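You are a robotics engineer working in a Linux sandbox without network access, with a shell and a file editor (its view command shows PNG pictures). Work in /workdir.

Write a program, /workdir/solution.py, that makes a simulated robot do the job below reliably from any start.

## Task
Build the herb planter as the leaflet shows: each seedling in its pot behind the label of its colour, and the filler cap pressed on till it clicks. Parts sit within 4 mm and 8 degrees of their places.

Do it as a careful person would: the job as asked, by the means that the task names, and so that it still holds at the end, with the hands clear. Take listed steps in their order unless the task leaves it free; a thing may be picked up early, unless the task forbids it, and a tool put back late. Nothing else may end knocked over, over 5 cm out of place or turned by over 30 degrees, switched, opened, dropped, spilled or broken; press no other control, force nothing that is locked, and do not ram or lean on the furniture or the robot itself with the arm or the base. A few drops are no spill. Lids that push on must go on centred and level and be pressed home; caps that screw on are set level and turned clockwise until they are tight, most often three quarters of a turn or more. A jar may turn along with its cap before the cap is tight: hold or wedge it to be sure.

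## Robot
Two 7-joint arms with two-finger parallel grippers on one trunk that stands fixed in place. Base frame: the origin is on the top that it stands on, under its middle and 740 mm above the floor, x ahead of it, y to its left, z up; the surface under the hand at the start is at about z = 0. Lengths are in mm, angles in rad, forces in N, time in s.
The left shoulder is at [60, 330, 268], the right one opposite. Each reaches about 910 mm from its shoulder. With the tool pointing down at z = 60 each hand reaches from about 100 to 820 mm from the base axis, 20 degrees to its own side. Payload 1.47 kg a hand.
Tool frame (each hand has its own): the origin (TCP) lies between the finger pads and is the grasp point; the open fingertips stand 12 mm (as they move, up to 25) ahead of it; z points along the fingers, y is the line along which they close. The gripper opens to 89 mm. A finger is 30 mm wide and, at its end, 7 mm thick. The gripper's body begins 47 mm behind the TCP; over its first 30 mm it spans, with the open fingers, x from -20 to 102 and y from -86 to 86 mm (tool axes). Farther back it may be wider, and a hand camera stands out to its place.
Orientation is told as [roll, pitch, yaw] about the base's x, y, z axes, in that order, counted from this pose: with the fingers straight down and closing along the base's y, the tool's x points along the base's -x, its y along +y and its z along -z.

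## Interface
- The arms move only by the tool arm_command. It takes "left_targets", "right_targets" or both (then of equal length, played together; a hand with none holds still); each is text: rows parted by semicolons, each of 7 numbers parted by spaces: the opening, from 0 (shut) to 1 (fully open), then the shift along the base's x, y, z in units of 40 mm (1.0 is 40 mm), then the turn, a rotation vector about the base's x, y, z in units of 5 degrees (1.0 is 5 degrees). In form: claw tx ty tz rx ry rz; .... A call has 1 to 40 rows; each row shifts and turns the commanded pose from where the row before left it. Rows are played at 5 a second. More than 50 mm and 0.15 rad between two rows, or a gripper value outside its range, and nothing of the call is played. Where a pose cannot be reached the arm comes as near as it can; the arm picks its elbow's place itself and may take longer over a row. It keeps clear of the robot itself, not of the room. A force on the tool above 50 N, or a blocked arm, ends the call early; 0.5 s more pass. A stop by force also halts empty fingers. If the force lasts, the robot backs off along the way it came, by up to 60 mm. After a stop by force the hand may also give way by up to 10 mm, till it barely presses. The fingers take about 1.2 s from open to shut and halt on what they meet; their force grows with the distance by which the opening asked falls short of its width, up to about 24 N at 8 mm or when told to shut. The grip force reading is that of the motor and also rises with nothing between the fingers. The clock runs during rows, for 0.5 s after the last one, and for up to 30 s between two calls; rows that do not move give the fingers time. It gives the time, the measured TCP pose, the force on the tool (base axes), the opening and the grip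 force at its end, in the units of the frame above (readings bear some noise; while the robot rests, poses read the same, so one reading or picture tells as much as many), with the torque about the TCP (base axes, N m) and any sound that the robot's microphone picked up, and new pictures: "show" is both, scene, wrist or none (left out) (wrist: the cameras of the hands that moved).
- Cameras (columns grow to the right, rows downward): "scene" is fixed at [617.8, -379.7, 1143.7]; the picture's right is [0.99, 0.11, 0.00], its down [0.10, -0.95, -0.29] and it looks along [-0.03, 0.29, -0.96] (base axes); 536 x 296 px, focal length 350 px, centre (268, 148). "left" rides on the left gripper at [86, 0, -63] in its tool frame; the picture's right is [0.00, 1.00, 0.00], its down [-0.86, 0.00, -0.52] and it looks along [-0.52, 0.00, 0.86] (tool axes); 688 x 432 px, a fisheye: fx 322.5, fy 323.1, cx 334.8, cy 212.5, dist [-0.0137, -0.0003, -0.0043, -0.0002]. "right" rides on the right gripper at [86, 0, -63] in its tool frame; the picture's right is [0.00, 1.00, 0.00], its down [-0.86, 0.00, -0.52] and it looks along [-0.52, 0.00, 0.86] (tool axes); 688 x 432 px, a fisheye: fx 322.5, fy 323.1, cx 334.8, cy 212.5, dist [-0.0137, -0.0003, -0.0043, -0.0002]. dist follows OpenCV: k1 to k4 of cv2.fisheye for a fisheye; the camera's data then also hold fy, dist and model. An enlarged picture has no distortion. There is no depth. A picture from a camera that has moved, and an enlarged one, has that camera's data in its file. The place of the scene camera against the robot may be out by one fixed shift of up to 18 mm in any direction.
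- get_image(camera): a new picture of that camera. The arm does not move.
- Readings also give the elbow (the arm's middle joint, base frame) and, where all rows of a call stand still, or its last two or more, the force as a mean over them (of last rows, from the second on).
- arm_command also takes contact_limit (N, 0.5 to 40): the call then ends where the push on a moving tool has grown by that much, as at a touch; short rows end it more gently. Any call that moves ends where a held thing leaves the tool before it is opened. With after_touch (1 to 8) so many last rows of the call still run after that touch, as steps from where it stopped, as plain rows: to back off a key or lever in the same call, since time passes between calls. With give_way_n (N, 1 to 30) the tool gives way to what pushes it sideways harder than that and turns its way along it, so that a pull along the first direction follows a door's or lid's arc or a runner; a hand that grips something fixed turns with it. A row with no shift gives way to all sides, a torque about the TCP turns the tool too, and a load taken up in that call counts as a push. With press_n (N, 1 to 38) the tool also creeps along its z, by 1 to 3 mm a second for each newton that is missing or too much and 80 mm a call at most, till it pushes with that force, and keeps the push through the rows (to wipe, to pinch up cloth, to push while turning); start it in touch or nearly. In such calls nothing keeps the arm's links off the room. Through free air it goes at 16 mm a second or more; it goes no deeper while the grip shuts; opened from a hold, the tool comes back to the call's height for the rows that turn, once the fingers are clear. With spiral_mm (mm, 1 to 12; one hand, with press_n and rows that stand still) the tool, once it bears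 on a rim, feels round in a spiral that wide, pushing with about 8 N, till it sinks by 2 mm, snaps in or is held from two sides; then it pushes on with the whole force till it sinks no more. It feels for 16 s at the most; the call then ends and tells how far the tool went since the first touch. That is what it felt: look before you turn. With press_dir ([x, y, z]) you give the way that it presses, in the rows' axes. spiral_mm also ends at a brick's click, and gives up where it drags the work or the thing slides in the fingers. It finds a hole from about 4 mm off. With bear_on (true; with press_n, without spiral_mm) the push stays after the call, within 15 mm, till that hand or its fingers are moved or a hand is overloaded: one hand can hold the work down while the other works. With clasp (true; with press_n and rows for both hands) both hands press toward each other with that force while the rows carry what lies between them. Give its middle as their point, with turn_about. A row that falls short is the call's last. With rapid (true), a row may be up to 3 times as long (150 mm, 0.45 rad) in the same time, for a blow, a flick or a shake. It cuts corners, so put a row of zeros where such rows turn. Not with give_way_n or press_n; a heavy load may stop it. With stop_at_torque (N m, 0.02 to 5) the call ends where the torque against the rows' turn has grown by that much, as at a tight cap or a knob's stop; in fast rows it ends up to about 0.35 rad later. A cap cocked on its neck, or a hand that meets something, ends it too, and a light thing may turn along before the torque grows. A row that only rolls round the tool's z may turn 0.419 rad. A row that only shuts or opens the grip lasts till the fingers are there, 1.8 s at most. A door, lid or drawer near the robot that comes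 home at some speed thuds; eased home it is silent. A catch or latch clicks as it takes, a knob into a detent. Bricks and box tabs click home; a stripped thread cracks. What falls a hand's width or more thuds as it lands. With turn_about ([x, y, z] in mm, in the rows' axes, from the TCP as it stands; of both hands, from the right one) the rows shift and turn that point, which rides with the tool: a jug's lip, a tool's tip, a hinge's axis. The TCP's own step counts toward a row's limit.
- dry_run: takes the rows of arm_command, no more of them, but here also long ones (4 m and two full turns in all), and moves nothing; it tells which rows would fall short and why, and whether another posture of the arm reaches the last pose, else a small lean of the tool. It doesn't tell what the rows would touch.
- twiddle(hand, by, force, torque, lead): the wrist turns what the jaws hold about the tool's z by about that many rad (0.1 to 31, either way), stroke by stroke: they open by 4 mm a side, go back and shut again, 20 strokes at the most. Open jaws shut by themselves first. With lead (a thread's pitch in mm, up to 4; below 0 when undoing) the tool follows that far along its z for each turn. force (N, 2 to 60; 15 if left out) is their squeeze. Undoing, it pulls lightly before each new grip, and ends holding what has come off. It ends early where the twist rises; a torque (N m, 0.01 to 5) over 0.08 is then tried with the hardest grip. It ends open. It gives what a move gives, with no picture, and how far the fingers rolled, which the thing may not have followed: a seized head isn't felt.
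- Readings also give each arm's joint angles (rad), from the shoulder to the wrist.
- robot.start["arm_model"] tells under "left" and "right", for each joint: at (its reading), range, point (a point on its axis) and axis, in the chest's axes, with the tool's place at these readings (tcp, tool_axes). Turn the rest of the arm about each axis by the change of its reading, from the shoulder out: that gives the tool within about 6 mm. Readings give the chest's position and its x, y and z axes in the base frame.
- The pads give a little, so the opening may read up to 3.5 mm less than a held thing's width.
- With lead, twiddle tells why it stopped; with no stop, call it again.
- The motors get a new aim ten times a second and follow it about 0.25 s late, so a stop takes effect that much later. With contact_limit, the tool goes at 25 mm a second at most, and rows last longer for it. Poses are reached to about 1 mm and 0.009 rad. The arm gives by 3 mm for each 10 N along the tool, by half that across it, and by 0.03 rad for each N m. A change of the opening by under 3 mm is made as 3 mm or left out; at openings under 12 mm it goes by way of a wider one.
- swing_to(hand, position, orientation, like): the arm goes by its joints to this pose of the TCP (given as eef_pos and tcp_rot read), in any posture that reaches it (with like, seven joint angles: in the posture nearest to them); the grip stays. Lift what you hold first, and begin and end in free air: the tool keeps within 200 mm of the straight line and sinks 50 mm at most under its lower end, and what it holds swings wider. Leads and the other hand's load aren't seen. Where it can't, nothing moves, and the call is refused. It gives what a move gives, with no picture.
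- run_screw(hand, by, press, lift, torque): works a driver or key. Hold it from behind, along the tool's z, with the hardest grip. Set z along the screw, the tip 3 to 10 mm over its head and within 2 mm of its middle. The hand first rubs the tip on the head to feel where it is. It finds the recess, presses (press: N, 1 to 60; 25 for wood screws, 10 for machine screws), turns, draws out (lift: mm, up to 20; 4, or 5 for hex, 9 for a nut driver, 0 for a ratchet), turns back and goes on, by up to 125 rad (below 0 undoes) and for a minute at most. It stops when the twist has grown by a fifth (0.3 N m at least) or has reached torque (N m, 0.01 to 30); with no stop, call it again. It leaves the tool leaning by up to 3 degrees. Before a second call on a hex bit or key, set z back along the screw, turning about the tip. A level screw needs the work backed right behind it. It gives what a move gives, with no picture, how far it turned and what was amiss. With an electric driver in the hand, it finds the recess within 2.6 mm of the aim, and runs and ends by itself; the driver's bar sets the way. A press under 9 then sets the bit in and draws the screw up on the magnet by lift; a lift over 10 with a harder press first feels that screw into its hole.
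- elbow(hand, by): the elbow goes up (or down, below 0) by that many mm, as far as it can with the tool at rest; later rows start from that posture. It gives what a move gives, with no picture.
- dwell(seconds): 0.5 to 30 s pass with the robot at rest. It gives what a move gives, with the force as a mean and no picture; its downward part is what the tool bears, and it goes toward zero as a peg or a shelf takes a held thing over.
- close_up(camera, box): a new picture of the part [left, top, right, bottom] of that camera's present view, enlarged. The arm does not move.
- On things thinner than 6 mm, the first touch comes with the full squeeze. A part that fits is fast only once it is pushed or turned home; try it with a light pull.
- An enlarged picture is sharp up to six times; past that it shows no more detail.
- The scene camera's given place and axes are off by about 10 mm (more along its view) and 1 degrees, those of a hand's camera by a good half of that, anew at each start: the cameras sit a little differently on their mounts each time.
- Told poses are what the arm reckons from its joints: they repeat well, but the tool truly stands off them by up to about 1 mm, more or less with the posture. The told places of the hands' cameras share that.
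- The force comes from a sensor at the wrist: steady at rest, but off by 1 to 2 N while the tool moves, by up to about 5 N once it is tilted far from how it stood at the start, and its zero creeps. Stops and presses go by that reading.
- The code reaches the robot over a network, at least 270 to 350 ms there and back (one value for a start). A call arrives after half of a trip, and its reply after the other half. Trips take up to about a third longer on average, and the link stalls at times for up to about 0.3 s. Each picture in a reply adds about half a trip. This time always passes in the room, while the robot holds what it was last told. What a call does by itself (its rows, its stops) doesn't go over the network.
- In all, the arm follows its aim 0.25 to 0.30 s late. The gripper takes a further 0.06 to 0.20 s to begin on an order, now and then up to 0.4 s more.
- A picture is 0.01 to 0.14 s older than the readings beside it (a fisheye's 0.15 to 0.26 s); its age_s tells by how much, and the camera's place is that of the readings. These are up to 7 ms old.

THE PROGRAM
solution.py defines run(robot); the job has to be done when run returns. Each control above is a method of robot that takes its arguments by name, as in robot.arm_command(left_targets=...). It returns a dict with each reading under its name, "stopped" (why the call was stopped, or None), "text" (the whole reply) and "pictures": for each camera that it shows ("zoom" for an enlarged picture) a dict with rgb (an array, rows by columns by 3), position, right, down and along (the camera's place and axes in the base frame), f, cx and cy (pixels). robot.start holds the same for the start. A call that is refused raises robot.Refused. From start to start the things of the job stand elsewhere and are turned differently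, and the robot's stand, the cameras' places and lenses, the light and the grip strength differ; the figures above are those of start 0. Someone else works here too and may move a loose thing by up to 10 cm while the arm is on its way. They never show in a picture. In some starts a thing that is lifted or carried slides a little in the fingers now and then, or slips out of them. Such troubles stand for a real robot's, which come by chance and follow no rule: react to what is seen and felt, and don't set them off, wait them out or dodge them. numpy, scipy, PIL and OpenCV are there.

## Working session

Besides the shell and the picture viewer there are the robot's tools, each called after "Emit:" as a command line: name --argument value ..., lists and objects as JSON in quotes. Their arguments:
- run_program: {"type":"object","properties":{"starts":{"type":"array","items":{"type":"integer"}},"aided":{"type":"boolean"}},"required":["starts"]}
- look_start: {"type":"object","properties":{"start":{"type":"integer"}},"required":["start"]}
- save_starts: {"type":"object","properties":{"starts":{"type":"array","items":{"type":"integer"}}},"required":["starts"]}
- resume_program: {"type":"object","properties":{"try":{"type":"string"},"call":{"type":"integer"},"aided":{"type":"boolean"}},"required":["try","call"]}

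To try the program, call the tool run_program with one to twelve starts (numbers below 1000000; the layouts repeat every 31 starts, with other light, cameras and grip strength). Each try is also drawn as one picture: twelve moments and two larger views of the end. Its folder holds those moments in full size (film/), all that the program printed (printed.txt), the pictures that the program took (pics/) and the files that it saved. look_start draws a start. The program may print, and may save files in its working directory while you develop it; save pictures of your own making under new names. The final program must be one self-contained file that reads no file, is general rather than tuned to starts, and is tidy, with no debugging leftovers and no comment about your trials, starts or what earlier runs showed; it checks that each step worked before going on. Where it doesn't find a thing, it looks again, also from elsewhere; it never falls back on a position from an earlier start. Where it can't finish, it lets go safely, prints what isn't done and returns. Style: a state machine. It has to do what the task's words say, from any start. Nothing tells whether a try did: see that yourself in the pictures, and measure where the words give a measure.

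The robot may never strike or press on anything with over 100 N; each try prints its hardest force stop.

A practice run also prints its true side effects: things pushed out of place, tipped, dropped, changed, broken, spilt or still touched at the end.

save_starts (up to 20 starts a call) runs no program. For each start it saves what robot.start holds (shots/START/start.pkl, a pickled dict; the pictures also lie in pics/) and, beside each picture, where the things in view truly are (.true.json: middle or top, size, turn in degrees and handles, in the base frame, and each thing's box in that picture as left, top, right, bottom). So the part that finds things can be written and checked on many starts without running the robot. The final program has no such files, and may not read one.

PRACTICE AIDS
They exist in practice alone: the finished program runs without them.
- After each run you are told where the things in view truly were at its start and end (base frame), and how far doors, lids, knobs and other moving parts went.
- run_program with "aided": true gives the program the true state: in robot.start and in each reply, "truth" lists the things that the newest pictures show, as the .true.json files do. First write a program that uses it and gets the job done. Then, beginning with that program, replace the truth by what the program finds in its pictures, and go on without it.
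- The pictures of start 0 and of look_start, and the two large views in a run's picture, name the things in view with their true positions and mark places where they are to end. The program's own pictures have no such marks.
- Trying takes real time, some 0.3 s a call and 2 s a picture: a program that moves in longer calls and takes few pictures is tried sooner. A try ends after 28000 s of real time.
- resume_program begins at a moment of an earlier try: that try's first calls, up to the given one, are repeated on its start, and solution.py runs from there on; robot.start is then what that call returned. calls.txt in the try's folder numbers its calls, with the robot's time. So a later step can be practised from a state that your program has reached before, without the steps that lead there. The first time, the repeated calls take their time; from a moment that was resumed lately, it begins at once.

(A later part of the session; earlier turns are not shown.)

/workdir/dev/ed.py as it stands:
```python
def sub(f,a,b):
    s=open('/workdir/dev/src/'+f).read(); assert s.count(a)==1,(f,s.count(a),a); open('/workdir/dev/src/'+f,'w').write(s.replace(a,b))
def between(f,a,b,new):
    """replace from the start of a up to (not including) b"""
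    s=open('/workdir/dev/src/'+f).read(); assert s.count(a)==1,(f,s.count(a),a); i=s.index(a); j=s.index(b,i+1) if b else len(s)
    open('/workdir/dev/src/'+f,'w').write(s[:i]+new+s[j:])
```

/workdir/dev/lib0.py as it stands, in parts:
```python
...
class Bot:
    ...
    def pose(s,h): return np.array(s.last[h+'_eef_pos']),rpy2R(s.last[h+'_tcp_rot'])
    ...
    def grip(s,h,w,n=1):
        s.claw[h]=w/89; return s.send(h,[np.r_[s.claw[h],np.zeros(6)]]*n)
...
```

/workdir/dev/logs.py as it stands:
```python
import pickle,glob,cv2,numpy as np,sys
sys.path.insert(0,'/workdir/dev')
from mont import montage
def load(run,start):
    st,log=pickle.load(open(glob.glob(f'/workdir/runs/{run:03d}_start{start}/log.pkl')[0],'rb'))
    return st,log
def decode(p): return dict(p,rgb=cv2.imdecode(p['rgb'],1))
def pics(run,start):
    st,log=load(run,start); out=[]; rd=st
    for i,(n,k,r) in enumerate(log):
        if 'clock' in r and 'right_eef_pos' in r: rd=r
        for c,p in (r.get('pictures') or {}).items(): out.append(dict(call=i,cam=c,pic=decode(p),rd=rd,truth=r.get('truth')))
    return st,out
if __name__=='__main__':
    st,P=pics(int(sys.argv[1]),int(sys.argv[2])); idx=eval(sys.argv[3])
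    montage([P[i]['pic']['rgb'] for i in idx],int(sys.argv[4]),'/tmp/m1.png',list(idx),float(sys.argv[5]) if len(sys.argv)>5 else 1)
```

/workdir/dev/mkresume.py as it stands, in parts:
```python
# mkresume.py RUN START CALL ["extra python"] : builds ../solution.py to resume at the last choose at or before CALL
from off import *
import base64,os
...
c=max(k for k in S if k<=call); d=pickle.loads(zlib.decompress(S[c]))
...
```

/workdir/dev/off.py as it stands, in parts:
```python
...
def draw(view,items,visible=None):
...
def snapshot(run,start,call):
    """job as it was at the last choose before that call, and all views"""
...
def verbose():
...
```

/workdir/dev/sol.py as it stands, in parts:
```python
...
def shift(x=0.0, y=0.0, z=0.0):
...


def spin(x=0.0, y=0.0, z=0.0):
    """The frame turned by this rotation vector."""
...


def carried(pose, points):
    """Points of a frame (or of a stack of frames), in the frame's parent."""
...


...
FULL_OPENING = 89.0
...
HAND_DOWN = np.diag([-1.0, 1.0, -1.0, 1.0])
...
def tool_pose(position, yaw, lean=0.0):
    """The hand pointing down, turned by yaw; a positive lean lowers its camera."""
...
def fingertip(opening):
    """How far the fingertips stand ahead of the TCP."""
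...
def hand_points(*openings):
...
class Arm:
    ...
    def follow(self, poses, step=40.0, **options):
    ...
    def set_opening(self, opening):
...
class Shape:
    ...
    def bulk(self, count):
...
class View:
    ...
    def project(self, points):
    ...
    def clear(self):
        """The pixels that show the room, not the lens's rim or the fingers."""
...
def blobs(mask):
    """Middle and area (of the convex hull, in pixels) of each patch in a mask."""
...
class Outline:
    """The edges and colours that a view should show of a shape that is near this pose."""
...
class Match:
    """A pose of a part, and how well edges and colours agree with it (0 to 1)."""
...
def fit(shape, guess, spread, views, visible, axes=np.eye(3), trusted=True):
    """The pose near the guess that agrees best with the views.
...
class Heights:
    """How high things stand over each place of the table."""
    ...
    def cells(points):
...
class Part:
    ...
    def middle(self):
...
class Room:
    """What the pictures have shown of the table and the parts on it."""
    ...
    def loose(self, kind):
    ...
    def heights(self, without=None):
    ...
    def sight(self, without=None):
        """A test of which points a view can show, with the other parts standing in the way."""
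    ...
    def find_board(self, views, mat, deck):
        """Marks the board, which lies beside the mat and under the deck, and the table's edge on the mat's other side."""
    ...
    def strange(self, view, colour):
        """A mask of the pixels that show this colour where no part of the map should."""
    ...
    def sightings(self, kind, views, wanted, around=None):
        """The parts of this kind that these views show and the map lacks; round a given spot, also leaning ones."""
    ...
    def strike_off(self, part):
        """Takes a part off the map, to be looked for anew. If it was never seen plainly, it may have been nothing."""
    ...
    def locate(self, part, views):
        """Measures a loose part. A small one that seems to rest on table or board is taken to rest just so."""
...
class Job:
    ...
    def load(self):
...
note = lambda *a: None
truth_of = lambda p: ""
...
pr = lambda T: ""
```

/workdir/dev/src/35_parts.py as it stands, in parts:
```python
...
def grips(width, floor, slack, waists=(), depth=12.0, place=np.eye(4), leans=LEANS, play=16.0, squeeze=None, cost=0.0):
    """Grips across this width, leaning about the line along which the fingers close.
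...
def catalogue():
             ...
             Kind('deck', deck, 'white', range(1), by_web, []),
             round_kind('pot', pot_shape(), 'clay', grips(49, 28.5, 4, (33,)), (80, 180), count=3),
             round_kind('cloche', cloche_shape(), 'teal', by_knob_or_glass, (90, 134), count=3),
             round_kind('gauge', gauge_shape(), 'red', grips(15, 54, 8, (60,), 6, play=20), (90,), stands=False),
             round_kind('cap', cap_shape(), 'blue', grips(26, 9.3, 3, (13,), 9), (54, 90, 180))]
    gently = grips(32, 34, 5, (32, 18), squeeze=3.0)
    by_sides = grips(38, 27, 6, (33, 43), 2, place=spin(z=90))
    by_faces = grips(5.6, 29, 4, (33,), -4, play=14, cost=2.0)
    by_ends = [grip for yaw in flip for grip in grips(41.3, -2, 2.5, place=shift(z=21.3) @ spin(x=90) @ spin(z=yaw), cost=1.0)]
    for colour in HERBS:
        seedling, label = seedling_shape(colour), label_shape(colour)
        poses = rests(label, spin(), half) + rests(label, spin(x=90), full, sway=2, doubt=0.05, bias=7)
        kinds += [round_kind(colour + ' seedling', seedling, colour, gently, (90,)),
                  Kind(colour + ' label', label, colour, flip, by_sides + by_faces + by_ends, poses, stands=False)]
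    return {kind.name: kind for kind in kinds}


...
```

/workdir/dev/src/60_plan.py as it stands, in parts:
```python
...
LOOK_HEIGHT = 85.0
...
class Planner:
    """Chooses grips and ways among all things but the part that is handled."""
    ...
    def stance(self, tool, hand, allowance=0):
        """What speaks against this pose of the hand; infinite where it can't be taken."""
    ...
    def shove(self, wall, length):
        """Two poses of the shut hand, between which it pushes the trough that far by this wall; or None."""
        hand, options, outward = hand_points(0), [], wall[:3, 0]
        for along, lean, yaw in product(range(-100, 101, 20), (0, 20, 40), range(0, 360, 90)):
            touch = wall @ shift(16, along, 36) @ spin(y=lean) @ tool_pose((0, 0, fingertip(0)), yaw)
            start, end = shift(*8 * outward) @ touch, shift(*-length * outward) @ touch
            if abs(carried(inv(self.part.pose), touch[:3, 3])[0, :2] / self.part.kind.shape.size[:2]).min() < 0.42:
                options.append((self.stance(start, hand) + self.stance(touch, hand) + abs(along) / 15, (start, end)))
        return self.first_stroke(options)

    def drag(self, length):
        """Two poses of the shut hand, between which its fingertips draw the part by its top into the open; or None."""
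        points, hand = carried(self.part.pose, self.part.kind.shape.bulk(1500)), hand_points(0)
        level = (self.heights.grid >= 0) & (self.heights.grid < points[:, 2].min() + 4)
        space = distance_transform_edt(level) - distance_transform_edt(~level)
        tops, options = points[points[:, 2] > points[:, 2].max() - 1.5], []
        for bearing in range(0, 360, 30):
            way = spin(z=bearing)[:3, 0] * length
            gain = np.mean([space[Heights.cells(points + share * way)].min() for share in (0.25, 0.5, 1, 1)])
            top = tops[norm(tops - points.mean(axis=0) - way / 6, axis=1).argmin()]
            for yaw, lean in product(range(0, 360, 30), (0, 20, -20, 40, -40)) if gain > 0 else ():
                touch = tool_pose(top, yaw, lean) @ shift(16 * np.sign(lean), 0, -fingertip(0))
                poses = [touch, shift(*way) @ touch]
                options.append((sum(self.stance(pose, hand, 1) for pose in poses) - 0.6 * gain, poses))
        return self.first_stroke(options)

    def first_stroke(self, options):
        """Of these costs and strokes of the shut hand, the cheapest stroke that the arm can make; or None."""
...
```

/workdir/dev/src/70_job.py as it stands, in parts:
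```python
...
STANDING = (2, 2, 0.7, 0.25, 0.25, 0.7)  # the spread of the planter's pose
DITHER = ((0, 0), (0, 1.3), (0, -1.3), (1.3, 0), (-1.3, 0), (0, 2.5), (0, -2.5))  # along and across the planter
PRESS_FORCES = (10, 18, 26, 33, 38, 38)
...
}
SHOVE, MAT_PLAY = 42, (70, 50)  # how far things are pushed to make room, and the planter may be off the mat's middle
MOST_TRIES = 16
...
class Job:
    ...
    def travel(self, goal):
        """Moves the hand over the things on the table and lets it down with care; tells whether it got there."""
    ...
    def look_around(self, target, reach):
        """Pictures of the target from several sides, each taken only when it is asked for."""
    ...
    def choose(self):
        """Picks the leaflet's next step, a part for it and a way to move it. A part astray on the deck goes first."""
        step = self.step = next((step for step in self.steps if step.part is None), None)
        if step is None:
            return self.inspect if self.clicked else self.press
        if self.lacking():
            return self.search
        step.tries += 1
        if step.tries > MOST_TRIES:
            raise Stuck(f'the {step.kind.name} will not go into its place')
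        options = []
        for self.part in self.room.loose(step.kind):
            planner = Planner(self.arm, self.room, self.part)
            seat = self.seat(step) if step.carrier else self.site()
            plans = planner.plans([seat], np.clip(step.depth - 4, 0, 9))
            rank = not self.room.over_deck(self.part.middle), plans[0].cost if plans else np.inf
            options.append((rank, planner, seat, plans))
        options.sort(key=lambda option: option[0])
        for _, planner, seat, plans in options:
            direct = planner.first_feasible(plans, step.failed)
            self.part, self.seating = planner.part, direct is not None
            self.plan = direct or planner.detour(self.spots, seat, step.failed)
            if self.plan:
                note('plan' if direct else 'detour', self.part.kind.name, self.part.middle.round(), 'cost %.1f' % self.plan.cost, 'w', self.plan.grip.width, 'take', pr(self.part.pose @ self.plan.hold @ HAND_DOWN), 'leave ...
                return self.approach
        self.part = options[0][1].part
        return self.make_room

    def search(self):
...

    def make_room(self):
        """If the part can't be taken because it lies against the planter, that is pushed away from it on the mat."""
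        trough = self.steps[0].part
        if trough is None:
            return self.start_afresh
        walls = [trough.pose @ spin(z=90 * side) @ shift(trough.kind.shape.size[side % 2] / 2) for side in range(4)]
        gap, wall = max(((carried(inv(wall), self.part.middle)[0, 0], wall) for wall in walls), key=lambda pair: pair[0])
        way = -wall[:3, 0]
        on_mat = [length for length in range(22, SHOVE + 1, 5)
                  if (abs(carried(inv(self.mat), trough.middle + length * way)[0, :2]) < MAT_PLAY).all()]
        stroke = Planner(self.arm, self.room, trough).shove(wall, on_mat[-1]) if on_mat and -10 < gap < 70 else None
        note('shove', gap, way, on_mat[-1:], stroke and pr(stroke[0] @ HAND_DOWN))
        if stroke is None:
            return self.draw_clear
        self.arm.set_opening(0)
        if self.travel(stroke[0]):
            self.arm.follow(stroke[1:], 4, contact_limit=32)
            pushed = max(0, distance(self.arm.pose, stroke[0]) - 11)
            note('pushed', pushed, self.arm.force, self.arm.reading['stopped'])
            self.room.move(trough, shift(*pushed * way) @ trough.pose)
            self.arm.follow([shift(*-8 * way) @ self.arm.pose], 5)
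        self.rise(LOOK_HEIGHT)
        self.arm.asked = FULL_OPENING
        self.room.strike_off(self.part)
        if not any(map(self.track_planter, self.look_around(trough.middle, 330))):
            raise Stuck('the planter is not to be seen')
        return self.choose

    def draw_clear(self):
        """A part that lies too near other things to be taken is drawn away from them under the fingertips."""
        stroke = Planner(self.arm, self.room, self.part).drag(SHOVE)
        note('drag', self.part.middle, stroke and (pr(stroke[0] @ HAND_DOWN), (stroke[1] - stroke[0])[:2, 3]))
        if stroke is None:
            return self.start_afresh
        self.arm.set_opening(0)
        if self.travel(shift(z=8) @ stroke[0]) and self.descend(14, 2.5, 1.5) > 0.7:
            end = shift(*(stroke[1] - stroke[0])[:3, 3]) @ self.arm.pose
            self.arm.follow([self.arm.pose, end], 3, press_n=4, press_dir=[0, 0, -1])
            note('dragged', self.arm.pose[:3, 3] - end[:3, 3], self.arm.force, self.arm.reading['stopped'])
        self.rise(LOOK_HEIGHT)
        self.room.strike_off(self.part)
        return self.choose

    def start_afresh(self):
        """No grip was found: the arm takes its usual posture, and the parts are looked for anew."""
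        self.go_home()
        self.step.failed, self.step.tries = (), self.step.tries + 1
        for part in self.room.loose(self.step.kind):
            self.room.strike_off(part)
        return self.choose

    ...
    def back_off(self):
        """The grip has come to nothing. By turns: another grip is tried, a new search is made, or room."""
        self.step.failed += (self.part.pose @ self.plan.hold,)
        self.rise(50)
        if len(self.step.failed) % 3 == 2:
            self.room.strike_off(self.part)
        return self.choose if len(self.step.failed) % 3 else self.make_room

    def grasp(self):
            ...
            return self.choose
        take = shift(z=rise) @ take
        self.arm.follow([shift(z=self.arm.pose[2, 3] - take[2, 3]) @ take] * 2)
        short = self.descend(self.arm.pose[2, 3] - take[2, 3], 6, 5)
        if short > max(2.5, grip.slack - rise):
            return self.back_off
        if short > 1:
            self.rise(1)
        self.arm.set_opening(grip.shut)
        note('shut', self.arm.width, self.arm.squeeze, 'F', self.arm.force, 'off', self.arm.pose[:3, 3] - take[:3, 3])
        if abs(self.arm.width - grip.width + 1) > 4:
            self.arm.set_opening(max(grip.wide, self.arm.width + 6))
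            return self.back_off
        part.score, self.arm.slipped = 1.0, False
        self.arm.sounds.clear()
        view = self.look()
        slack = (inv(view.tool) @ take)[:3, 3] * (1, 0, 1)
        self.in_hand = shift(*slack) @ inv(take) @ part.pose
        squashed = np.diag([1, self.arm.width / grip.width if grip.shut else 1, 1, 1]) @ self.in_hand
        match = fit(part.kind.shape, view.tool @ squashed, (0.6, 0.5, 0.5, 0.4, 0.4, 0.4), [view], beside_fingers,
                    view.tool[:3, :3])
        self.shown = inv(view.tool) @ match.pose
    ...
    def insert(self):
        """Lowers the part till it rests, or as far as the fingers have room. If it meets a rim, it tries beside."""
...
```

```bash
cd /workdir/dev; cat > tl.sh <<'EOF'
#!/bin/bash
# tl.sh DIR [lines]: compact trace
grep -v '\] > \|\] free\|\] planter\|\] both\|\] patch\|\] feel\|\] in hand\|\] held\|\] miss' ../runs/$1/trace.txt | sed 's/np.float64//g; s/array//g; s/  */ /g; s/stopped in row.*/STOP/' | cut -c1-${W:-170}
EOF
chmod +x tl.sh; ./tl.sh 020_start8 | head -50
```

```text
[476 0s p0] shove 28.09553699901278 [ 1. -0. 0.] [42] None
[477 0s p0] drag [ 260.96 -259.41 32.06] ('(266.4 -248.4 96.4) r(0.0 -20.0 -120.0)', ([-42., 0.]))
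[481 946s p0] descend 14 left -0.6 F [ 0.3 -0.4 -0.5] None
[491 965s p3] search cloche 1 3 []
[500 989s p6] search cloche 1 3 []
[509 1016s p9] search cloche 1 3 []
[518 1043s p12] search cloche 1 3 []
[527 1063s p15] search cloche 1 3 []
[536 1086s p18] search cloche 1 3 []
[545 1111s p21] search cloche 1 3 []
[554 1130s p24] search cloche 1 3 []
[566 1162s p28] search cloche 1 4 [(([ 259., -287., 28.]), 89, (0.49))]
[567 1162s p28] shove 30.348226314775843 [ 1. -0. 0.] [42] None
[568 1162s p28] drag [ 258.62 -286.55 28.33] ('(267.6 -322.2 64.0) r(0.0 -40.0 120.0)', ([-42., 0.]))
[571 1195s p28] travel [ 267.56 -322.23 72.03] top 282.5 off 10.451481852268683 STOP
[581 1215s p31] search cloche 1 3 []
[590 1239s p34] search cloche 1 3 []
[599 1262s p37] search cloche 1 3 []
[608 1290s p40] search cloche 1 3 []
[617 1317s p43] search cloche 1 3 []
[626 1339s p46] search cloche 1 3 []
[636 1363s p49] search cloche 1 3 []
[645 1389s p52] search cloche 1 3 []
[654 1408s p55] search cloche 1 3 []
[666 1440s p59] search cloche 1 4 [(([ 259., -286., 28.]), 89, (0.5))]
[667 1440s p59] shove 30.438248495984908 [ 1. -0. 0.] [42] None
[668 1440s p59] drag [ 258.53 -286.33 27.78] ('(267.4 -322.0 63.5) r(0.0 -40.0 120.0)', ([-42., 0.]))
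[671 1475s p59] travel [ 267.43 -322.02 71.47] top 283.3 off 11.253035862756569 STOP
[681 1495s p62] search cloche 1 3 []
[690 1519s p65] search cloche 1 3 []
[692 1531s p65] travel [ 330.1 -259.41 193.77] top 198.06849153560347 off 2.9021871486722777 None
[699 1543s p68] search cloche 1 3 []
[708 1568s p71] search cloche 1 3 []
[717 1595s p74] search cloche 1 3 []
[726 1614s p77] search cloche 1 3 []
[735 1638s p80] search cloche 1 3 []
[744 1665s p83] search cloche 1 3 []
[753 1684s p86] search cloche 1 3 []
[765 1718s p90] search cloche 1 4 [(([ 258., -287., 27.]), 89, (0.5))]
[766 1718s p90] shove 30.496929411894598 [ 1. -0. 0.] [42] None
[767 1718s p90] drag [ 258.47 -286.75 27.5 ] ('(267.4 -322.5 63.2) r(0.0 -40.0 120.0)', ([-42., 0.]))
[770 1756s p90] travel [ 267.45 -322.54 71.15] top 283.0 off 11.483904854587259 STOP
[780 1776s p93] search cloche 1 3 []
[789 1801s p96] search cloche 1 3 []
[798 1826s p99] search cloche 1 3 []
[807 1850s p102] search cloche 1 3 []
[816 1878s p105] search cloche 1 3 []
[825 1898s p108] search cloche 1 3 []
[834 1922s p111] search cloche 1 3 []
[843 1950s p114] search cloche 1 3 []
```

```bash
cd /workdir/dev; ./tl.sh 020_start8 | grep -v "search cloche . . \[\]" | sed -n '12,80p' | grep -v shove | cut -c1-150 | tail -42; python3 - <<'EOF'
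import pickle
st,log=pickle.load(open('/workdir/runs/020_start8/log.pkl','rb'))
for i in range(92,97): print(log[i][0], {k:(v if len(str(v))<40 else '..') for k,v in log[i][1].items()}, log[i][2].get('right_eef_pos'), log[i][2].get('right_contact_force'), log[i][2].get('right_moment'), log[i][2].get('right_elbow'), log[i][2].get('stopped'))
EOF
```

```text
[1163 2844s p214] search cloche 1 4 [(([ 260., -288., 28.]), 89, (0.52))]
[1165 2844s p214] drag [ 259.62 -287.57 27.7 ] ('(268.6 -323.4 63.4) r(0.0 -40.0 120.0)', ([-42., 0.]))
[1168 2882s p214] travel [ 268.6 -323.36 71.36] top 282.8 off 11.177654857067228 STOP
[1263 3133s p245] search cloche 1 4 [(([ 258., -288., 28.]), 89, (0.47))]
[1265 3133s p245] drag [ 258.25 -287.93 27.58] ('(267.2 -323.7 63.2) r(0.0 -40.0 120.0)', ([-42., 0.]))
[1268 3171s p245] travel [ 267.22 -323.71 71.24] top 282.9 off 11.389981470673957 STOP
[1363 3421s p276] search cloche 1 4 [(([ 258., -288., 28.]), 89, (0.5))]
[1365 3421s p276] drag [ 258.27 -288. 27.52] ('(267.2 -323.7 63.2) r(0.0 -40.0 120.0)', ([-42., 0.]))
[1368 3459s p276] travel [ 267.21 -323.72 71.21] top 283.5 off 11.60458109930551 STOP
[1395 3527s p284] travel [ 268.64 -236.37 199.06] top 199.06040658216148 off 2.7245438570954055 None
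[1431 3624s p296] travel [439.03 -8.8 199.06] top 199.06040658216148 off 2.529850505525504 None
[1462 3704s p307] search cloche 1 4 [(([ 257., -288., 28.]), 89, (0.49))]
[1464 3704s p307] drag [ 257.13 -287.94 27.83] ('(266.1 -323.8 63.4) r(0.0 -40.0 120.0)', ([-42., 0.]))
[1467 3742s p307] travel [ 266.13 -323.85 71.45] top 283.6 off 11.28462259983874 STOP
[1476 3762s p309] travel [ 266.16 -236.74 199.06] top 199.58875390856497 off 3.0897667135055684 None
[1562 3992s p338] search cloche 1 4 [(([ 256., -288., 28.]), 89, (0.49))]
[1563 3992s p338] plan cloche [ 256. -288. 28.] cost 5.7 w 14 take (257.6 -234.2 39.0) r(0.0 44.5 88.6) leave (473.9 -277.5 142.2) r(-0.0 -45.0 105.0)
[1566 4010s p339] look (255.4 -327.5 27.8) r(-0.0 90.0 89.2) E0.44 C0.78 truth [256.0, -289.0, 28.0] yaw -1.0 tilt 90
[1568 4013s p340] look (255.5 -327.5 27.8) r(-0.0 90.0 89.5) E0.48 C0.80 truth [256.0, -289.0, 28.0] yaw -1.0 tilt 90
[1570 4019s p340] descend 58.3 left -0.7 F [ 0.5 -0.1 -2.1] None
[1571 4021s p340] shut 14.1 27.0 F [ 0.4 -0.1 -2.1] off [ 0.09 -0.59 -0.64]
[1581 4039s p344] descend 21.7 left 15.3 F [ 0.9 -0.3 -2.9] STOP
[1581 4039s p344] insert (0, 0) early 0.0 short 12.8
[1583 4043s p344] descend 21.8 left 14.7 F [ 0.7 -0.5 -2. ] STOP
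[1583 4043s p344] insert (0, 1.3) early 0.0 short 12.2
[1585 4047s p344] descend 21.0 left 14.5 F [ 0.8 -0.1 -1.9] STOP
[1585 4047s p344] insert (0, -1.3) early 0.0 short 12.0
[1587 4051s p344] descend 22.1 left 14.6 F [ 0.6 -0.1 -2. ] STOP
[1587 4051s p344] insert (1.3, 0) early 0.0 short 12.1
[1589 4055s p344] descend 21.5 left 14.4 F [ 0.5 -0.3 -1.9] STOP
[1589 4055s p344] insert (-1.3, 0) early 0.0 short 11.9
[1591 4059s p344] descend 21.6 left 13.2 F [ 0.6 -0.2 -2.9] STOP
[1591 4059s p344] insert (0, 2.5) early 0.0 short 10.7
[1593 4063s p344] descend 22.0 left 13.3 F [ 0.9 0. -2.5] STOP
[1593 4063s p344] insert (0, -2.5) early 0.0 short 10.8
[1601 4076s p346] descend 21.2 left 16.4 F [ 0.7 0. -2. ] STOP
[1601 4076s p346] insert (0, 0) early 0.0 short 13.9
[1603 4080s p346] descend 20.8 left 2.5 F [-0.1 0.2 1.9] None
[1603 4080s p346] insert (0, 1.3) early 0.0 short -0.0
[1606 4085s p347] check cloche (-0.8 0.7 0.9) r(-0.1 -1.1 0.0) off 1.9 E0.57 C0.62 truth [470.0, -269.0, 88.0] yaw 4.0 tilt 0
[1607 4087s p347] Not done: green label, purple label, yellow label, gauge, cap, the cap's click
[1607 4087s p347] calls 1131 clock 4086.9 cpu 1003
arm_command {'right_targets': '..'} [241.6, -244.7, 282.5] [0.3, -0.2, -0.8] [0.0, -0.01, 0.03] [42.2, -572.9, 440.2] None
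arm_command {'right_targets': '..'} [266.9, -322.9, 136.0] [0.0, -0.4, -1.4] [0.17, 0.05, 0.05] [-47.9, -607.1, 270.9] None
arm_command {'right_targets': '..', 'contact_limit': 10} [268.8, -321.8, 82.4] [0.0, -0.5, 3.0] [0.17, 0.07, 0.05] [-51.0, -605.9, 260.0] stopped in row 13 (right hand): the force on the tool changed by as much as was asked; the commanded pose now lies on the row's line, as far along as the tool got
arm_command {'right_targets': '..'} [268.1, -321.8, 167.1] [0.1, -0.3, -1.4] [0.16, 0.05, 0.06] [-40.9, -610.2, 277.1] None
dry_run {'right_targets': '..'} None None None None None
```

```bash
cd /workdir/dev; cat > /tmp/e5.py <<'EOF'
import sys; sys.path.insert(0,'/workdir/dev')
from ed import *
sub('60_plan.py','shift(16 * np.sign(lean), 0,','shift(-16 * np.sign(lean), 0,')
sub('70_job.py','''        self.part = options[0][1].part
        return self.make_room
''','''        self.part = options[0][1].part
        return self.look_closer
''')
sub('70_job.py',"% 3 else self.make_room","% 3 else self.look_closer")
sub('70_job.py','''    def make_room(self):
        """If the part can't be taken because it lies against the planter, that is pushed away from it on the mat."""
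        trough = self.steps[0].part
        if trough is None:
            return self.start_afresh
''','''    def look_closer(self):
        """The part can't be taken as it lies. Before room is made for it, it is made sure of from near by."""
        self.arm.asked = FULL_OPENING
        views = list(islice(self.look_around(self.part.middle, 220), 2)) if self.steps[1].part else []
        match = self.room.locate(self.part, views) if views else Match(self.part.pose)
        note('closer', pr(match.pose), 'E%.2f C%.2f' % (match.edges, match.colours), truth_of(self.part))
        if not match.good:
            return self.start_afresh
        self.part.pose, self.part.score = match.pose, match.score
        return self.make_room

    def make_room(self):
        """If the part lies against the planter, that is pushed away from it on the mat."""
        trough = self.steps[0].part
''')
sub('70_job.py',"DITHER = ((0, 0), (0, 1.3), (0, -1.3), (1.3, 0), (-1.3, 0), (0, 2.5), (0, -2.5))  # along and across the planter",
"""DITHER = ((0, 0), (0, 1.3), (0, -1.3), (1.3, 0), (-1.3, 0), (1.8, 1.8), (-1.8, 1.8), (-1.8, -1.8), (1.8, -1.8),
          (0, 2.7), (0, -2.7), (3, 0), (-3, 0))  # along and across the planter""")
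EOF
python3 /tmp/e5.py; python3 mkresume.py 18 8 476 "MORE=1"
```

```text
try 018_start8 call 476
```

Emit:
resume_program --try "018_start8" --call 476 --aided true

```text
start 8: the program ran to its end; ended at 1846 s after 326 calls; force stops 0; side effects: none; picture: runs/021_start8/film.png
truly, at the start (base frame, mm): glazed trough middle [405.0, -156.0, 35.0], turned 45.0 degrees; planter deck middle [430.0, 41.0, 32.0], turned 0.0 degrees; clay herb pot middle [225.0, 71.0, 30.0], turned 0.0 degrees; sweet basil seedling middle [620.0, -24.0, 44.0], turned 0.0 degrees; sweet basil label middle [692.0, -119.0, 31.0], turned 0.0 degrees; herb cloche middle [103.0, 151.0, 40.0], turned -75.0 degrees; clay herb pot middle [225.0, -24.0, 30.0], turned 0.0 degrees; red perilla seedling middle [620.0, -119.0, 44.0], turned 0.0 degrees; red perilla label middle [692.0, 71.0, 31.0], turned 0.0 degrees; herb cloche middle [130.0, 49.0, 50.0], turned -100.0 degrees; clay herb pot middle [225.0, -119.0, 30.0], turned 0.0 degrees; golden marjoram seedling middle [638.0, 74.0, 44.0], turned 170.0 degrees; golden marjoram label middle [692.0, -24.0, 31.0], turned 0.0 degrees; herb cloche middle [122.0, -202.0, 40.0], turned 122.0 degrees; water gauge middle [765.0, 26.0, 48.0], turned 0.0 degrees; filler cap middle [745.0, -70.0, 20.0], turned -105.0 degrees
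truly, at the end (base frame, mm): glazed trough middle [424.0, -282.0, 25.0], turned 0.0 degrees; planter deck middle [425.0, -281.0, 52.0], turned 0.0 degrees; clay herb pot middle [331.0, -268.0, 42.0], turned 0.0 degrees; sweet basil seedling middle [331.0, -267.0, 60.0], turned 70.0 degrees; sweet basil label middle [692.0, -119.0, 31.0], turned 0.0 degrees; herb cloche middle [332.0, -268.0, 88.0], turned -74.0 degrees; clay herb pot middle [400.0, -267.0, 42.0], turned -4.0 degrees; red perilla seedling middle [401.0, -268.0, 60.0], turned 6.0 degrees; red perilla label middle [692.0, 71.0, 31.0], turned 0.0 degrees; herb cloche middle [470.0, -268.0, 88.0], turned -85.0 degrees; clay herb pot middle [471.0, -268.0, 42.0], turned 1.0 degrees; golden marjoram seedling middle [471.0, -269.0, 60.0], turned 171.0 degrees; golden marjoram label middle [692.0, -24.0, 31.0], turned 0.0 degrees; herb cloche middle [401.0, -267.0, 88.0], turned 120.0 degrees; water gauge middle [765.0, 26.0, 48.0], turned 0.0 degrees; filler cap middle [745.0, -70.0, 20.0], turned -105.0 degrees
Not done: green label, purple label, yellow label, gauge, cap, the cap's click
calls 326 clock 1845.8 cpu 302
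```

```bash
cd /workdir/dev; ./tl.sh 021_start8 | grep -v "search cloche . . \[\]" | head -40
```

```text
[483 945s p2] closer (260.3 -288.5 59.5) r(-180.0 46.0 -90.8) E0.54 C0.38 truth [260.0, -260.0, 32.0] yaw 6.0 tilt 135
[483 945s p2] shove 28.364750949746963 [ 1. -0. 0.] [42] None
[484 945s p2] drag [ 260.69 -259.71 31.69] ('(255.6 -266.2 107.3) r(0.0 -40.0 -120.0)', ([-42., 0.]))
[488 961s p2] descend 14 left 5.6 F [ 0.2 -0.5 0.1] STOP
[489 965s p2] dragged [ 0. -0.5 -12.3] [ 0.3 -0.6 -0.4] None
[553 1144s p23] search cloche 1 3 [(([ 258., -286., 29.]), 88, (0.53))]
[560 1171s p25] closer (247.9 -329.0 27.9) r(0.0 90.0 80.7) E0.48 C0.72 truth [254.0, -290.0, 28.0] yaw -9.0 tilt 90
[561 1171s p25] shove 34.562299669169505 [ 1. -0. 0.] [42] None
[562 1171s p25] drag [ 254.4 -289.5 27.94] ('(249.7 -302.9 84.3) r(0.0 -40.0 120.0)', ([-42., 0.]))
[566 1185s p25] descend 14 left 4.2 F [ 0.2 -0.2 -0.4] STOP
[567 1189s p25] dragged [ -0.2 0.2 -10.7] [ 0.3 -0.6 -1.3] None
[597 1283s p34] travel [ 499.14 -270. 193.77] top 199.33442708820138 off 2.7435109091347427 None
[661 1454s p56] search cloche 1 4 [(([ 238., -291., 28.]), 90, (0.37))]
[662 1454s p56] refused cost 7.4 (243.0 -237.2 38.3) r(-20.7 42.8 66.7) (473.9 -277.5 142.2) r(-0.0 -45.0 105.0)
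[663 1454s p56] refused cost 7.4 (243.0 -237.2 38.3) r(-20.7 42.8 66.7) (567.5 -169.7 103.6) r(0.0 -45.0 120.0)
[664 1454s p56] refused cost 7.1 (232.3 -324.0 40.9) r(0.0 -45.2 81.1) (195.6 87.9 51.2) r(0.0 -45.0 -30.0)
[665 1454s p56] refused cost 7.3 (243.0 -237.2 38.3) r(-20.7 42.8 66.7) (515.6 -133.5 48.4) r(0.0 45.0 150.0)
[666 1454s p56] refused cost 8.1 (232.3 -324.0 40.9) r(-0.0 45.2 -98.9) (195.6 87.9 51.2) r(0.0 45.0 150.0)
[667 1454s p56] refused cost 11.3 (237.1 -316.2 40.8) r(16.5 -24.3 74.3) (574.8 -182.2 51.3) r(0.0 -25.0 120.0)
[674 1497s p58] closer (230.8 -330.5 27.8) r(-0.0 90.0 81.5) E0.42 C0.71 truth [236.0, -291.0, 27.0] yaw -8.0 tilt 90
[675 1497s p58] shove 52.22219462683111 [ 1. -0. 0.] [42] None
[676 1497s p58] drag [ 236.73 -290.99 27.8 ] ('(229.4 -290.6 83.7) r(0.0 -40.0 -90.0)', ([-36.37, 21. ]))
[680 1515s p58] descend 14 left 5.4 F [ 0.2 -0.1 -0.1] STOP
[681 1520s p58] dragged [-0.23 -0.1 -6.6 ] [ 0.1 -0.5 -0.7] None
[778 1783s p89] search cloche 1 4 [(([ 216., -279., 29.]), 106, (0.31))]
[779 1783s p89] plan cloche [ 216. -279. 29.] cost 8.6 w 14 take (230.0 -225.6 24.9) r(-2.0 60.5 73.9) leave (473.9 -277.5 142.2) r(-0.0 -45.0 105.0) 4
[783 1810s p90] look (208.8 -316.2 36.7) r(-178.0 76.6 -101.1) E0.42 C0.65 truth [217.0, -279.0, 30.0] yaw 112.0 tilt 106
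[785 1812s p91] look (208.3 -315.9 38.0) r(-177.4 75.7 -101.0) E0.42 C0.65 truth [217.0, -279.0, 30.0] yaw 112.0 tilt 106
[787 1818s p91] descend 76.8 left 0.0 F [-0.4 -0.5 -0.8] None
[788 1820s p91] shut 13.7 26.5 F [-0.4 -0.6 -0.8] off [-0.14 -1.08 0.11]
[798 1840s p95] descend 21.5 left 4.1 F [ 0. -0.7 -1. ] STOP
[798 1840s p95] insert (0, 0) early 0.0 short 1.6
[801 1844s p96] check cloche (-0.0 -0.0 1.2) r(-0.4 -1.2 0.0) off 1.4 E0.56 C0.62 truth [470.0, -268.0, 88.0] yaw -85.0 tilt 0
[802 1846s p96] Not done: green label, purple label, yellow label, gauge, cap, the cap's click
[802 1846s p96] calls 326 clock 1845.8 cpu 302
```

```bash
cd /workdir/dev; cat > t25.py <<'EOF'
from off import *
verbose()
j,V=snapshot(21,8,600); K=j.kinds; k=K['cloche']; room=j.room
print([(p.middle.round(),round(p.score,2)) for p in room.phantoms],[(p.middle.round(),round(p.score,2)) for p in room.lost][-3:])
room.phantoms.clear()
old=Room.identify
def ident(kind,guesses,sifting,views,visible):
    guesses=list(guesses); r=old(kind,guesses,sifting,views,visible)
    if guesses and norm(Part(kind,guesses[0].pose).middle[:2]-(238,-291))<70: print('   ident',len(guesses),Part(kind,guesses[0].pose).middle.round(), r and (r.middle.round(),round(r.score,2)))
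    return r
Room.identify=staticmethod(ident)
true=shift(230.8,-330.5,27.8)@spin(z=81.5)@spin(y=90)
for v in V[25:28]:
    m=fit(k.shape,true,(2,2,1,1,1,2),[v],room.sight()); o=Outline(v,k.shape,m.pose,room.sight()); print('true E%.2f C%.2f share %.2f'%(m.edges,m.colours,o.share),[ (px.round(),a) for px,a in blobs(room.strange(v,'teal')) if norm(px-v.project(carried(true,(0,0,72)))[0])<30])
m=fit(k.shape,true,(2,2,1,1,1,2),V[25:28],room.sight()); print(m.edges,m.colours,m.score)
room.sightings(k,V[25:28],1,np.array([254,-289,0.]))
ims=[draw(v,[(k.shape,m.pose)],room.sight()) for v in V[25:28]]
c=[v.project(Part(k,m.pose).middle).astype(int)*2 for v in V[25:28]]
cv2.imwrite('/tmp/m1.png',np.hstack([np.pad(im,((200,200),(200,200),(0,0)))[y:y+400,x:x+400] for im,(x,y) in zip(ims,c)])[...,::-1])
EOF
python3 t25.py | sed 's/np.float64//g; s/array//g'
```

```text
[(([ 261., -260.,   32.]), (0.48)), (([ 254., -290.,   28.]), (0.5))] [(([ 273., -121.,  228.]), 1.0), (([ 261., -260.,   32.]), (0.48)), (([ 254., -290.,   28.]), (0.5))]
true E0.42 C0.50 share 0.87 [(([305., 241.]), 173.0)]
true E0.37 C0.80 share 1.00 [(([344., 264.]), 99.5)]
true E0.38 C0.87 share 1.00 [(([320., 200.]), 284.0)]
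0.36743281222455715 0.7304872684470435 0.47543261856981145
   ident 52 [ 279. -265.   45.] (([ 237., -291.,   28.]), (0.43))
   ident 50 [ 250. -288.   45.] None
   ident 52 [ 249. -239.   45.] None
patch cloche [ 242. -256.   31.] 0.78
   ident 65 [ 209. -256.   25.] (([ 237., -291.,   28.]), (0.42))
patch cloche [ 290. -265.   91.] 0.52
   ident 62 [ 279. -265.   59.] None
patch cloche [ 290. -262.   61.] 0.5
   ident 61 [ 269. -262.   35.] None
patch cloche [ 398. -268.  130.] 0.42
search cloche 1 3 [(([ 237., -291.,   28.]), 90, (0.43))]
```

```bash
cd /workdir/dev; cat > /tmp/e6.py <<'EOF'
import sys; sys.path.insert(0,'/workdir/dev')
from ed import *
sub('70_job.py',"self.part.pose, self.part.score = match.pose, match.score","self.part.pose, self.part.score = match.pose, 1.0")
between('60_plan.py','        for bearing in range(0, 360, 30):','        return self.first_stroke(options)\n\n    def first_stroke','''        for bearing, ahead in product(range(0, 360, 30), (-1, 1)):
            way = spin(z=bearing)[:3, 0] * length
            gain = np.mean([space[Heights.cells(points + share * way)].min() for share in (0.25, 0.5, 1, 1)])
            top = tops[norm(tops - points.mean(axis=0) - ahead * way / 6, axis=1).argmin()]
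            for yaw, lean in product(range(0, 360, 30), (0, 20, -20, 40, -40)) if gain > 0 else ():
                touch = tool_pose(top, yaw, lean) @ shift(-16 * np.sign(lean), 0, -fingertip(0))
                poses = [touch, shift(*way) @ touch]
                options.append((sum(self.stance(pose, hand, 1) for pose in poses) - 0.6 * gain + ahead, poses))
''')
EOF
python3 /tmp/e6.py; python3 mkresume.py 17 7 653 "MORE=1; FIRST='draw_clear'"
```

```text
try 017_start7 call 652
```

Emit:
resume_program --try "017_start7" --call 652 --aided true

```text
start 7: the program ran to its end; ended at 2125 s after 331 calls; force stops 0; side effects: none; picture: runs/022_start7/film.png
truly, at the start (base frame, mm): glazed trough middle [398.0, -188.0, 33.0], turned -74.0 degrees; planter deck middle [430.0, 41.0, 32.0], turned 0.0 degrees; clay herb pot middle [225.0, 71.0, 30.0], turned 0.0 degrees; sweet basil seedling middle [620.0, -24.0, 44.0], turned 0.0 degrees; sweet basil label middle [692.0, -119.0, 31.0], turned 0.0 degrees; herb cloche middle [95.0, 155.0, 44.0], turned -78.0 degrees; clay herb pot middle [225.0, -24.0, 30.0], turned 0.0 degrees; red perilla seedling middle [620.0, -119.0, 44.0], turned 0.0 degrees; red perilla label middle [692.0, 71.0, 31.0], turned 0.0 degrees; herb cloche middle [115.0, -24.0, 50.0], turned 0.0 degrees; clay herb pot middle [225.0, -119.0, 30.0], turned 0.0 degrees; golden marjoram seedling middle [620.0, 71.0, 44.0], turned 0.0 degrees; golden marjoram label middle [692.0, -24.0, 31.0], turned 0.0 degrees; herb cloche middle [115.0, -119.0, 50.0], turned 0.0 degrees; water gauge middle [765.0, 26.0, 48.0], turned 0.0 degrees; filler cap middle [717.0, -71.0, 20.0], turned 7.0 degrees
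truly, at the end (base frame, mm): glazed trough middle [435.0, -309.0, 25.0], turned 0.0 degrees; planter deck middle [435.0, -308.0, 52.0], turned 0.0 degrees; clay herb pot middle [411.0, -293.0, 42.0], turned 11.0 degrees; sweet basil seedling middle [342.0, -294.0, 60.0], turned -4.0 degrees; sweet basil label middle [340.0, -346.0, 69.0], turned 0.0 degrees; herb cloche middle [342.0, -293.0, 88.0], turned -64.0 degrees; clay herb pot middle [341.0, -293.0, 42.0], turned 10.0 degrees; red perilla seedling middle [411.0, -294.0, 60.0], turned 1.0 degrees; red perilla label middle [531.0, -148.0, 10.0], turned -176.0 degrees; herb cloche middle [479.0, -294.0, 88.0], turned -132.0 degrees; clay herb pot middle [479.0, -295.0, 42.0], turned -1.0 degrees; golden marjoram seedling middle [479.0, -295.0, 60.0], turned 0.0 degrees; golden marjoram label middle [685.0, 7.0, 31.0], turned 2.0 degrees; herb cloche middle [411.0, -293.0, 88.0], turned 108.0 degrees; water gauge middle [756.0, 60.0, 48.0], turned 3.0 degrees; filler cap middle [712.0, -39.0, 20.0], turned 9.0 degrees
Cannot go on: the purple label will not go into its place
Not done: purple label, yellow label, gauge, cap, the cap's click
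calls 331 clock 2125.2 cpu 118
```

```bash
cd /workdir/dev; ./tl.sh 022_start7 | grep -v "search .* . . \[\]" | head -40
```

```text
[653 0s p0] drag [ 562.17 -178.05 7.52] ('(557.1 -167.9 35.2) r(0.0 0.0 -150.0)', ([ 21. , -36.37]))
[657 1367s p0] descend 14 left 7.8 F [-0.3 0.3 0.2] STOP
[658 1371s p0] dragged [-0.3 -0.33 -7.1 ] [-0.2 -0.2 1.8] None
[668 1390s p3] search purple label 1 3 [(([ 562., -179., 7.]), 101, (0.58))]
[669 1390s p3] detour purple label [ 562. -179. 7.] cost 4.2 w 41.3 take (565.0 -182.8 28.9) r(-10.7 0.4 -138.9) leave (225.8 70.8 33.4) r(-0.0 -0.0 -150.0) 0
[672 1400s p4] look (549.0 -164.2 12.8) r(103.5 -0.8 41.4) E0.62 C0.93 truth [563.0, -180.0, 8.0] yaw -139.0 tilt 105
[674 1402s p5] look (549.8 -163.9 13.7) r(105.2 -0.4 40.8) E0.60 C0.88 truth [563.0, -180.0, 8.0] yaw -139.0 tilt 105
[676 1406s p5] descend 26.7 left -1.1 F [ 0.4 0.6 -0.6] None
[677 1409s p5] shut 0.0 21.2 F [0.1 0.4 0.4] off [0.51 0.84 0.71]
[688 1430s p8] search purple label 1 3 [(([ 547., -174., 8.]), 100, (0.59))]
[689 1430s p8] detour purple label [ 547. -174. 8.] cost 4.5 w 41.3 take (551.8 -176.5 31.5) r(-10.5 -9.0 -137.4) leave (227.9 72.0 35.5) r(0.0 -10.0 -150.0) 0
[692 1440s p9] look (534.3 -159.3 14.3) r(104.7 -1.2 41.4) E0.60 C0.94 truth [548.0, -175.0, 9.0] yaw -140.0 tilt 107
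[694 1443s p10] look (534.9 -159.2 14.9) r(106.7 -0.4 40.6) E0.60 C0.85 truth [548.0, -175.0, 9.0] yaw -140.0 tilt 107
[696 1447s p10] descend 27.3 left -1.0 F [ 0.2 0.7 -0.2] None
[697 1449s p10] shut 0.0 15.7 F [0. 0.8 0.6] off [ 1.24 -0.42 0.6 ]
[705 1463s p12] closer (529.1 -151.3 20.7) r(108.1 -0.2 33.1) E0.68 C0.90 truth [540.0, -166.0, 9.0] yaw -147.0 tilt 108
[705 1463s p12] shove 83.80768124007574 [-0. -1. 0.] [] None
[706 1463s p12] drag [ 540.01 -167.98 14.22] ('(533.9 -154.5 44.9) r(0.0 0.0 -150.0)', ([ 0., -42.]))
[710 1479s p12] descend 14 left 0.1 F [-0.2 0.1 -0.6] None
[720 1497s p15] gone cap [716. -71. 19.] -0.019849317076146237 0.24744575
[720 1497s p15] search cap 1 1 [(([714., -55., 18.]), 0, (0.84))]
[720 1497s p15] gone yellow label [691. -25. 30.] 0.24258448448063805 0.08501477
[720 1497s p15] search purple label 1 3 [(([ 539., -165., 8.]), 101, (0.59))]
[720 1497s p15] search yellow label 1 3 [(([688., -9., 29.]), 0, (0.48))]
[721 1497s p15] detour purple label [ 539. -165. 8.] cost 4.2 w 41.3 take (541.3 -168.8 29.6) r(-10.6 0.5 -147.8) leave (225.8 70.8 33.4) r(-0.0 -0.0 -150.0) 0
[724 1510s p16] look (530.7 -147.5 19.0) r(105.5 -1.3 32.9) E0.59 C0.96 truth [540.0, -166.0, 9.0] yaw -148.0 tilt 108
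[726 1513s p17] look (533.0 -147.1 20.6) r(107.4 -0.7 32.6) E0.65 C0.91 truth [540.0, -166.0, 9.0] yaw -148.0 tilt 108
[728 1517s p17] descend 29.5 left 0.7 F [ 0.5 1. -0.9] None
[729 1519s p17] shut 0.0 22.0 F [ 0.5 1.1 -0.7] off [ 0.12 -1.05 0.54]
[732 1524s p17] detour purple label [ 543. -164. 14.] cost 6.3 w 41.3 take (543.4 -173.5 37.7) r(-18.6 19.6 -153.7) leave (615.6 70.7 37.6) r(0.0 20.0 180.0) 0
[735 1531s p18] look (529.8 -146.9 20.6) r(106.8 -1.9 30.2) E0.61 C0.97 truth [539.0, -165.0, 10.0] yaw -150.0 tilt 109
[737 1533s p19] look (530.7 -146.8 20.9) r(107.9 -2.4 29.3) E0.65 C0.95 truth [539.0, -165.0, 10.0] yaw -150.0 tilt 109
[738 1533s p19] detour purple label [ 541. -164. 15.] cost 7.6 w 41.3 take (550.0 -168.2 39.2) r(-20.0 -26.4 -140.6) leave (620.1 64.1 38.0) r(0.0 -30.0 90.0) 0
[741 1542s p20] look (533.1 -144.4 21.9) r(109.1 -0.8 30.1) E0.60 C0.93 truth [539.0, -165.0, 10.0] yaw -150.0 tilt 109
[743 1545s p21] look (536.6 -143.2 21.4) r(109.2 -0.1 30.0) E0.65 C0.88 truth [539.0, -165.0, 10.0] yaw -150.0 tilt 109
[745 1550s p21] descend 36.0 left 0.1 F [-0.1 0.8 0.7] None
[746 1552s p21] shut 0.0 22.8 F [-0.1 0.5 0.8] off [-1.13 -1. 0.56]
[757 1574s p24] search purple label 1 3 [(([ 536., -165., 8.]), 101, (0.62))]
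[758 1574s p24] detour purple label [ 536. -165. 8.] cost 5.2 w 41.3 take (534.2 -172.2 32.6) r(-11.6 20.2 -150.0) leave (615.6 70.7 37.6) r(0.0 20.0 180.0) 0
[761 1584s p25] look (525.6 -148.5 17.8) r(102.8 -2.8 34.2) E0.65 C0.96 truth [536.0, -166.0, 9.0] yaw -146.0 tilt 107
```

```bash
cd /workdir/dev; cat > /tmp/e7.py <<'EOF'
import sys; sys.path.insert(0,'/workdir/dev')
from ed import *
between('60_plan.py','    def drag','    def first_stroke','''    def nudge(self, length):
        """Two poses of the shut hand, between which its fingertips push the part into the open; or None."""
        points, hand, options = carried(self.part.pose, self.part.kind.shape.bulk(1500)), hand_points(0), []
        low, height = points[:, 2].min(), np.ptp(points[:, 2])
        level = (self.heights.grid >= 0) & (self.heights.grid < low + 4)
        space = distance_transform_edt(level) - distance_transform_edt(~level)
        for way in (spin(z=bearing)[:3, 0] for bearing in range(0, 360, 15)):
            gain = np.mean([space[Heights.cells(points + share * length * way)].min() for share in (0.25, 0.5, 1, 1)])
            for yaw, lean in product(range(0, 360, 30), (0, 25, -25, 45, -45)) if gain > 0 else ():
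                tool = tool_pose((*points.mean(axis=0)[:2], low + 1.5), yaw, lean)
                tool = tool @ shift(-16 * np.sign(lean), 0, -fingertip(0))
                fingers = carried(tool, hand)
                back = (fingers[fingers[:, 2] < low + height + 5] @ way).max() - (points @ way).min() + 5
                poses = [shift(*way * (ahead - back)) @ tool for ahead in np.linspace(0, length + 5, 3)]
                rise = max(self.rise(pose, hand) for pose in poses)
                start, _, end = (shift(z=rise) @ pose for pose in poses)
                if rise < 0.8 * height - 1.5:
                    cost = self.stance(start, hand, 1) + self.stance(end, hand, 1) + rise / 5 + back / 8 - 0.4 * gain
                    options.append((cost, (start, end)))
        return self.first_stroke(options)

''')
between('70_job.py','    def draw_clear','    def start_afresh','''    def push_clear(self):
        """A part that lies too near other things to be taken is pushed into the open."""
        stroke = Planner(self.arm, self.room, self.part).nudge(NUDGE)
        note('nudge', self.part.middle, stroke and (pr(stroke[0] @ HAND_DOWN), (stroke[1] - stroke[0])[:2, 3]))
        if stroke is None:
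            return self.start_afresh
        self.arm.set_opening(0)
        if self.travel(stroke[0]):
            self.arm.follow(stroke[1:], 3, contact_limit=4)
            note('nudged', self.arm.pose[:3, 3] - stroke[1][:3, 3], self.arm.force, self.arm.reading['stopped'])
            self.part.pose = shift(*(self.arm.pose - stroke[0])[:2, 3]) @ self.part.pose
        self.rise(LOOK_HEIGHT)
        self.room.strike_off(self.part)
        return self.choose

''')
sub('70_job.py','return self.draw_clear','return self.push_clear')
sub('70_job.py',"SHOVE, MAT_PLAY = 42, (70, 50)  # how far things are pushed to make room, and the planter may be off the mat's middle",
"SHOVE, NUDGE = 42, 55  # how far the planter and a loose part are pushed to make room\nMAT_PLAY = (70, 50)    # how far the planter may stand off the mat's middle")
sub('35_parts.py',"grips(41.3, -2, 2.5,","grips(41.3, -2, 1.2,")
sub('70_job.py','''        self.arm.set_opening(grip.shut)
''','''        self.arm.set_opening(max(grip.shut, grip.width - 9))
''')
sub('70_job.py',"part.score, self.arm.slipped = 1.0, False","part.score, self.arm.slipped, self.arm.asked = 1.0, False, grip.shut")
EOF
python3 /tmp/e7.py; ./mk.sh; cat > t23.py <<'EOF'
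from off import *
class R:
    def dry_run(s,**k): return {'text':'every row is in reach'}
    Refused=Exception
for run,start,call in [(18,8,476),(21,8,560),(17,0,401),(17,7,653),(16,0,474),(16,7,201)]:
    j,V=snapshot(run,start,call); j.arm.robot=R()
    if run<20: j.room.find_board(V[:11],j.mat,shift(430,41))
    p=j.room.loose(j.step.kind)[0]; t0=time.time(); s=Planner(j.arm,j.room,p).nudge(55)
    print(p.kind.name,p.middle,s and (pr(s[0]@HAND_DOWN),(s[1]-s[0])[:2,3]),round(time.time()-t0,1))
EOF
python3 t23.py; grep -n "felt = \|grip.shut" src/70_job.py
```

```text
cloche [ 260.96 -259.41   32.06] ('(304.0 -217.3 78.8) r(0.0 -45.0 -90.0)', array([-42.43, -42.43])) 0.5
cloche [ 258.25 -285.61   29.19] ('(273.7 -365.7 30.4) r(0.0 -45.0 90.0)', array([-15.53,  57.96])) 0.5
purple seedling [ 403.34 -184.44   16.47] ('(361.8 -158.3 35.6) r(0.0 0.0 -120.0)', array([ 51.96, -30.  ])) 0.7
purple label [ 562.17 -178.05    7.52] ('(607.9 -175.6 36.4) r(0.0 -25.0 -90.0)', array([-57.96, -15.53])) 0.4
green label [ 394.52 -195.85    3.14] ('(429.4 -191.0 30.4) r(0.0 45.0 120.0)', array([-60.,   0.])) 0.2
green seedling [ 496.   -195.05   14.84] ('(440.4 -194.9 33.4) r(0.0 0.0 180.0)', array([60.,  0.])) 0.3
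155:        felt = abs(self.arm.width - grip.width + 1) < 4 and self.arm.squeeze > (0.45 if grip.shut else 10)
157:        if self.arm.slipped or not (felt or grip.shut):
419:        self.arm.set_opening(max(grip.shut, grip.width - 9))
424:        part.score, self.arm.slipped, self.arm.asked = 1.0, False, grip.shut
429:        squashed = np.diag([1, self.arm.width / grip.width if grip.shut else 1, 1, 1]) @ self.in_hand
```

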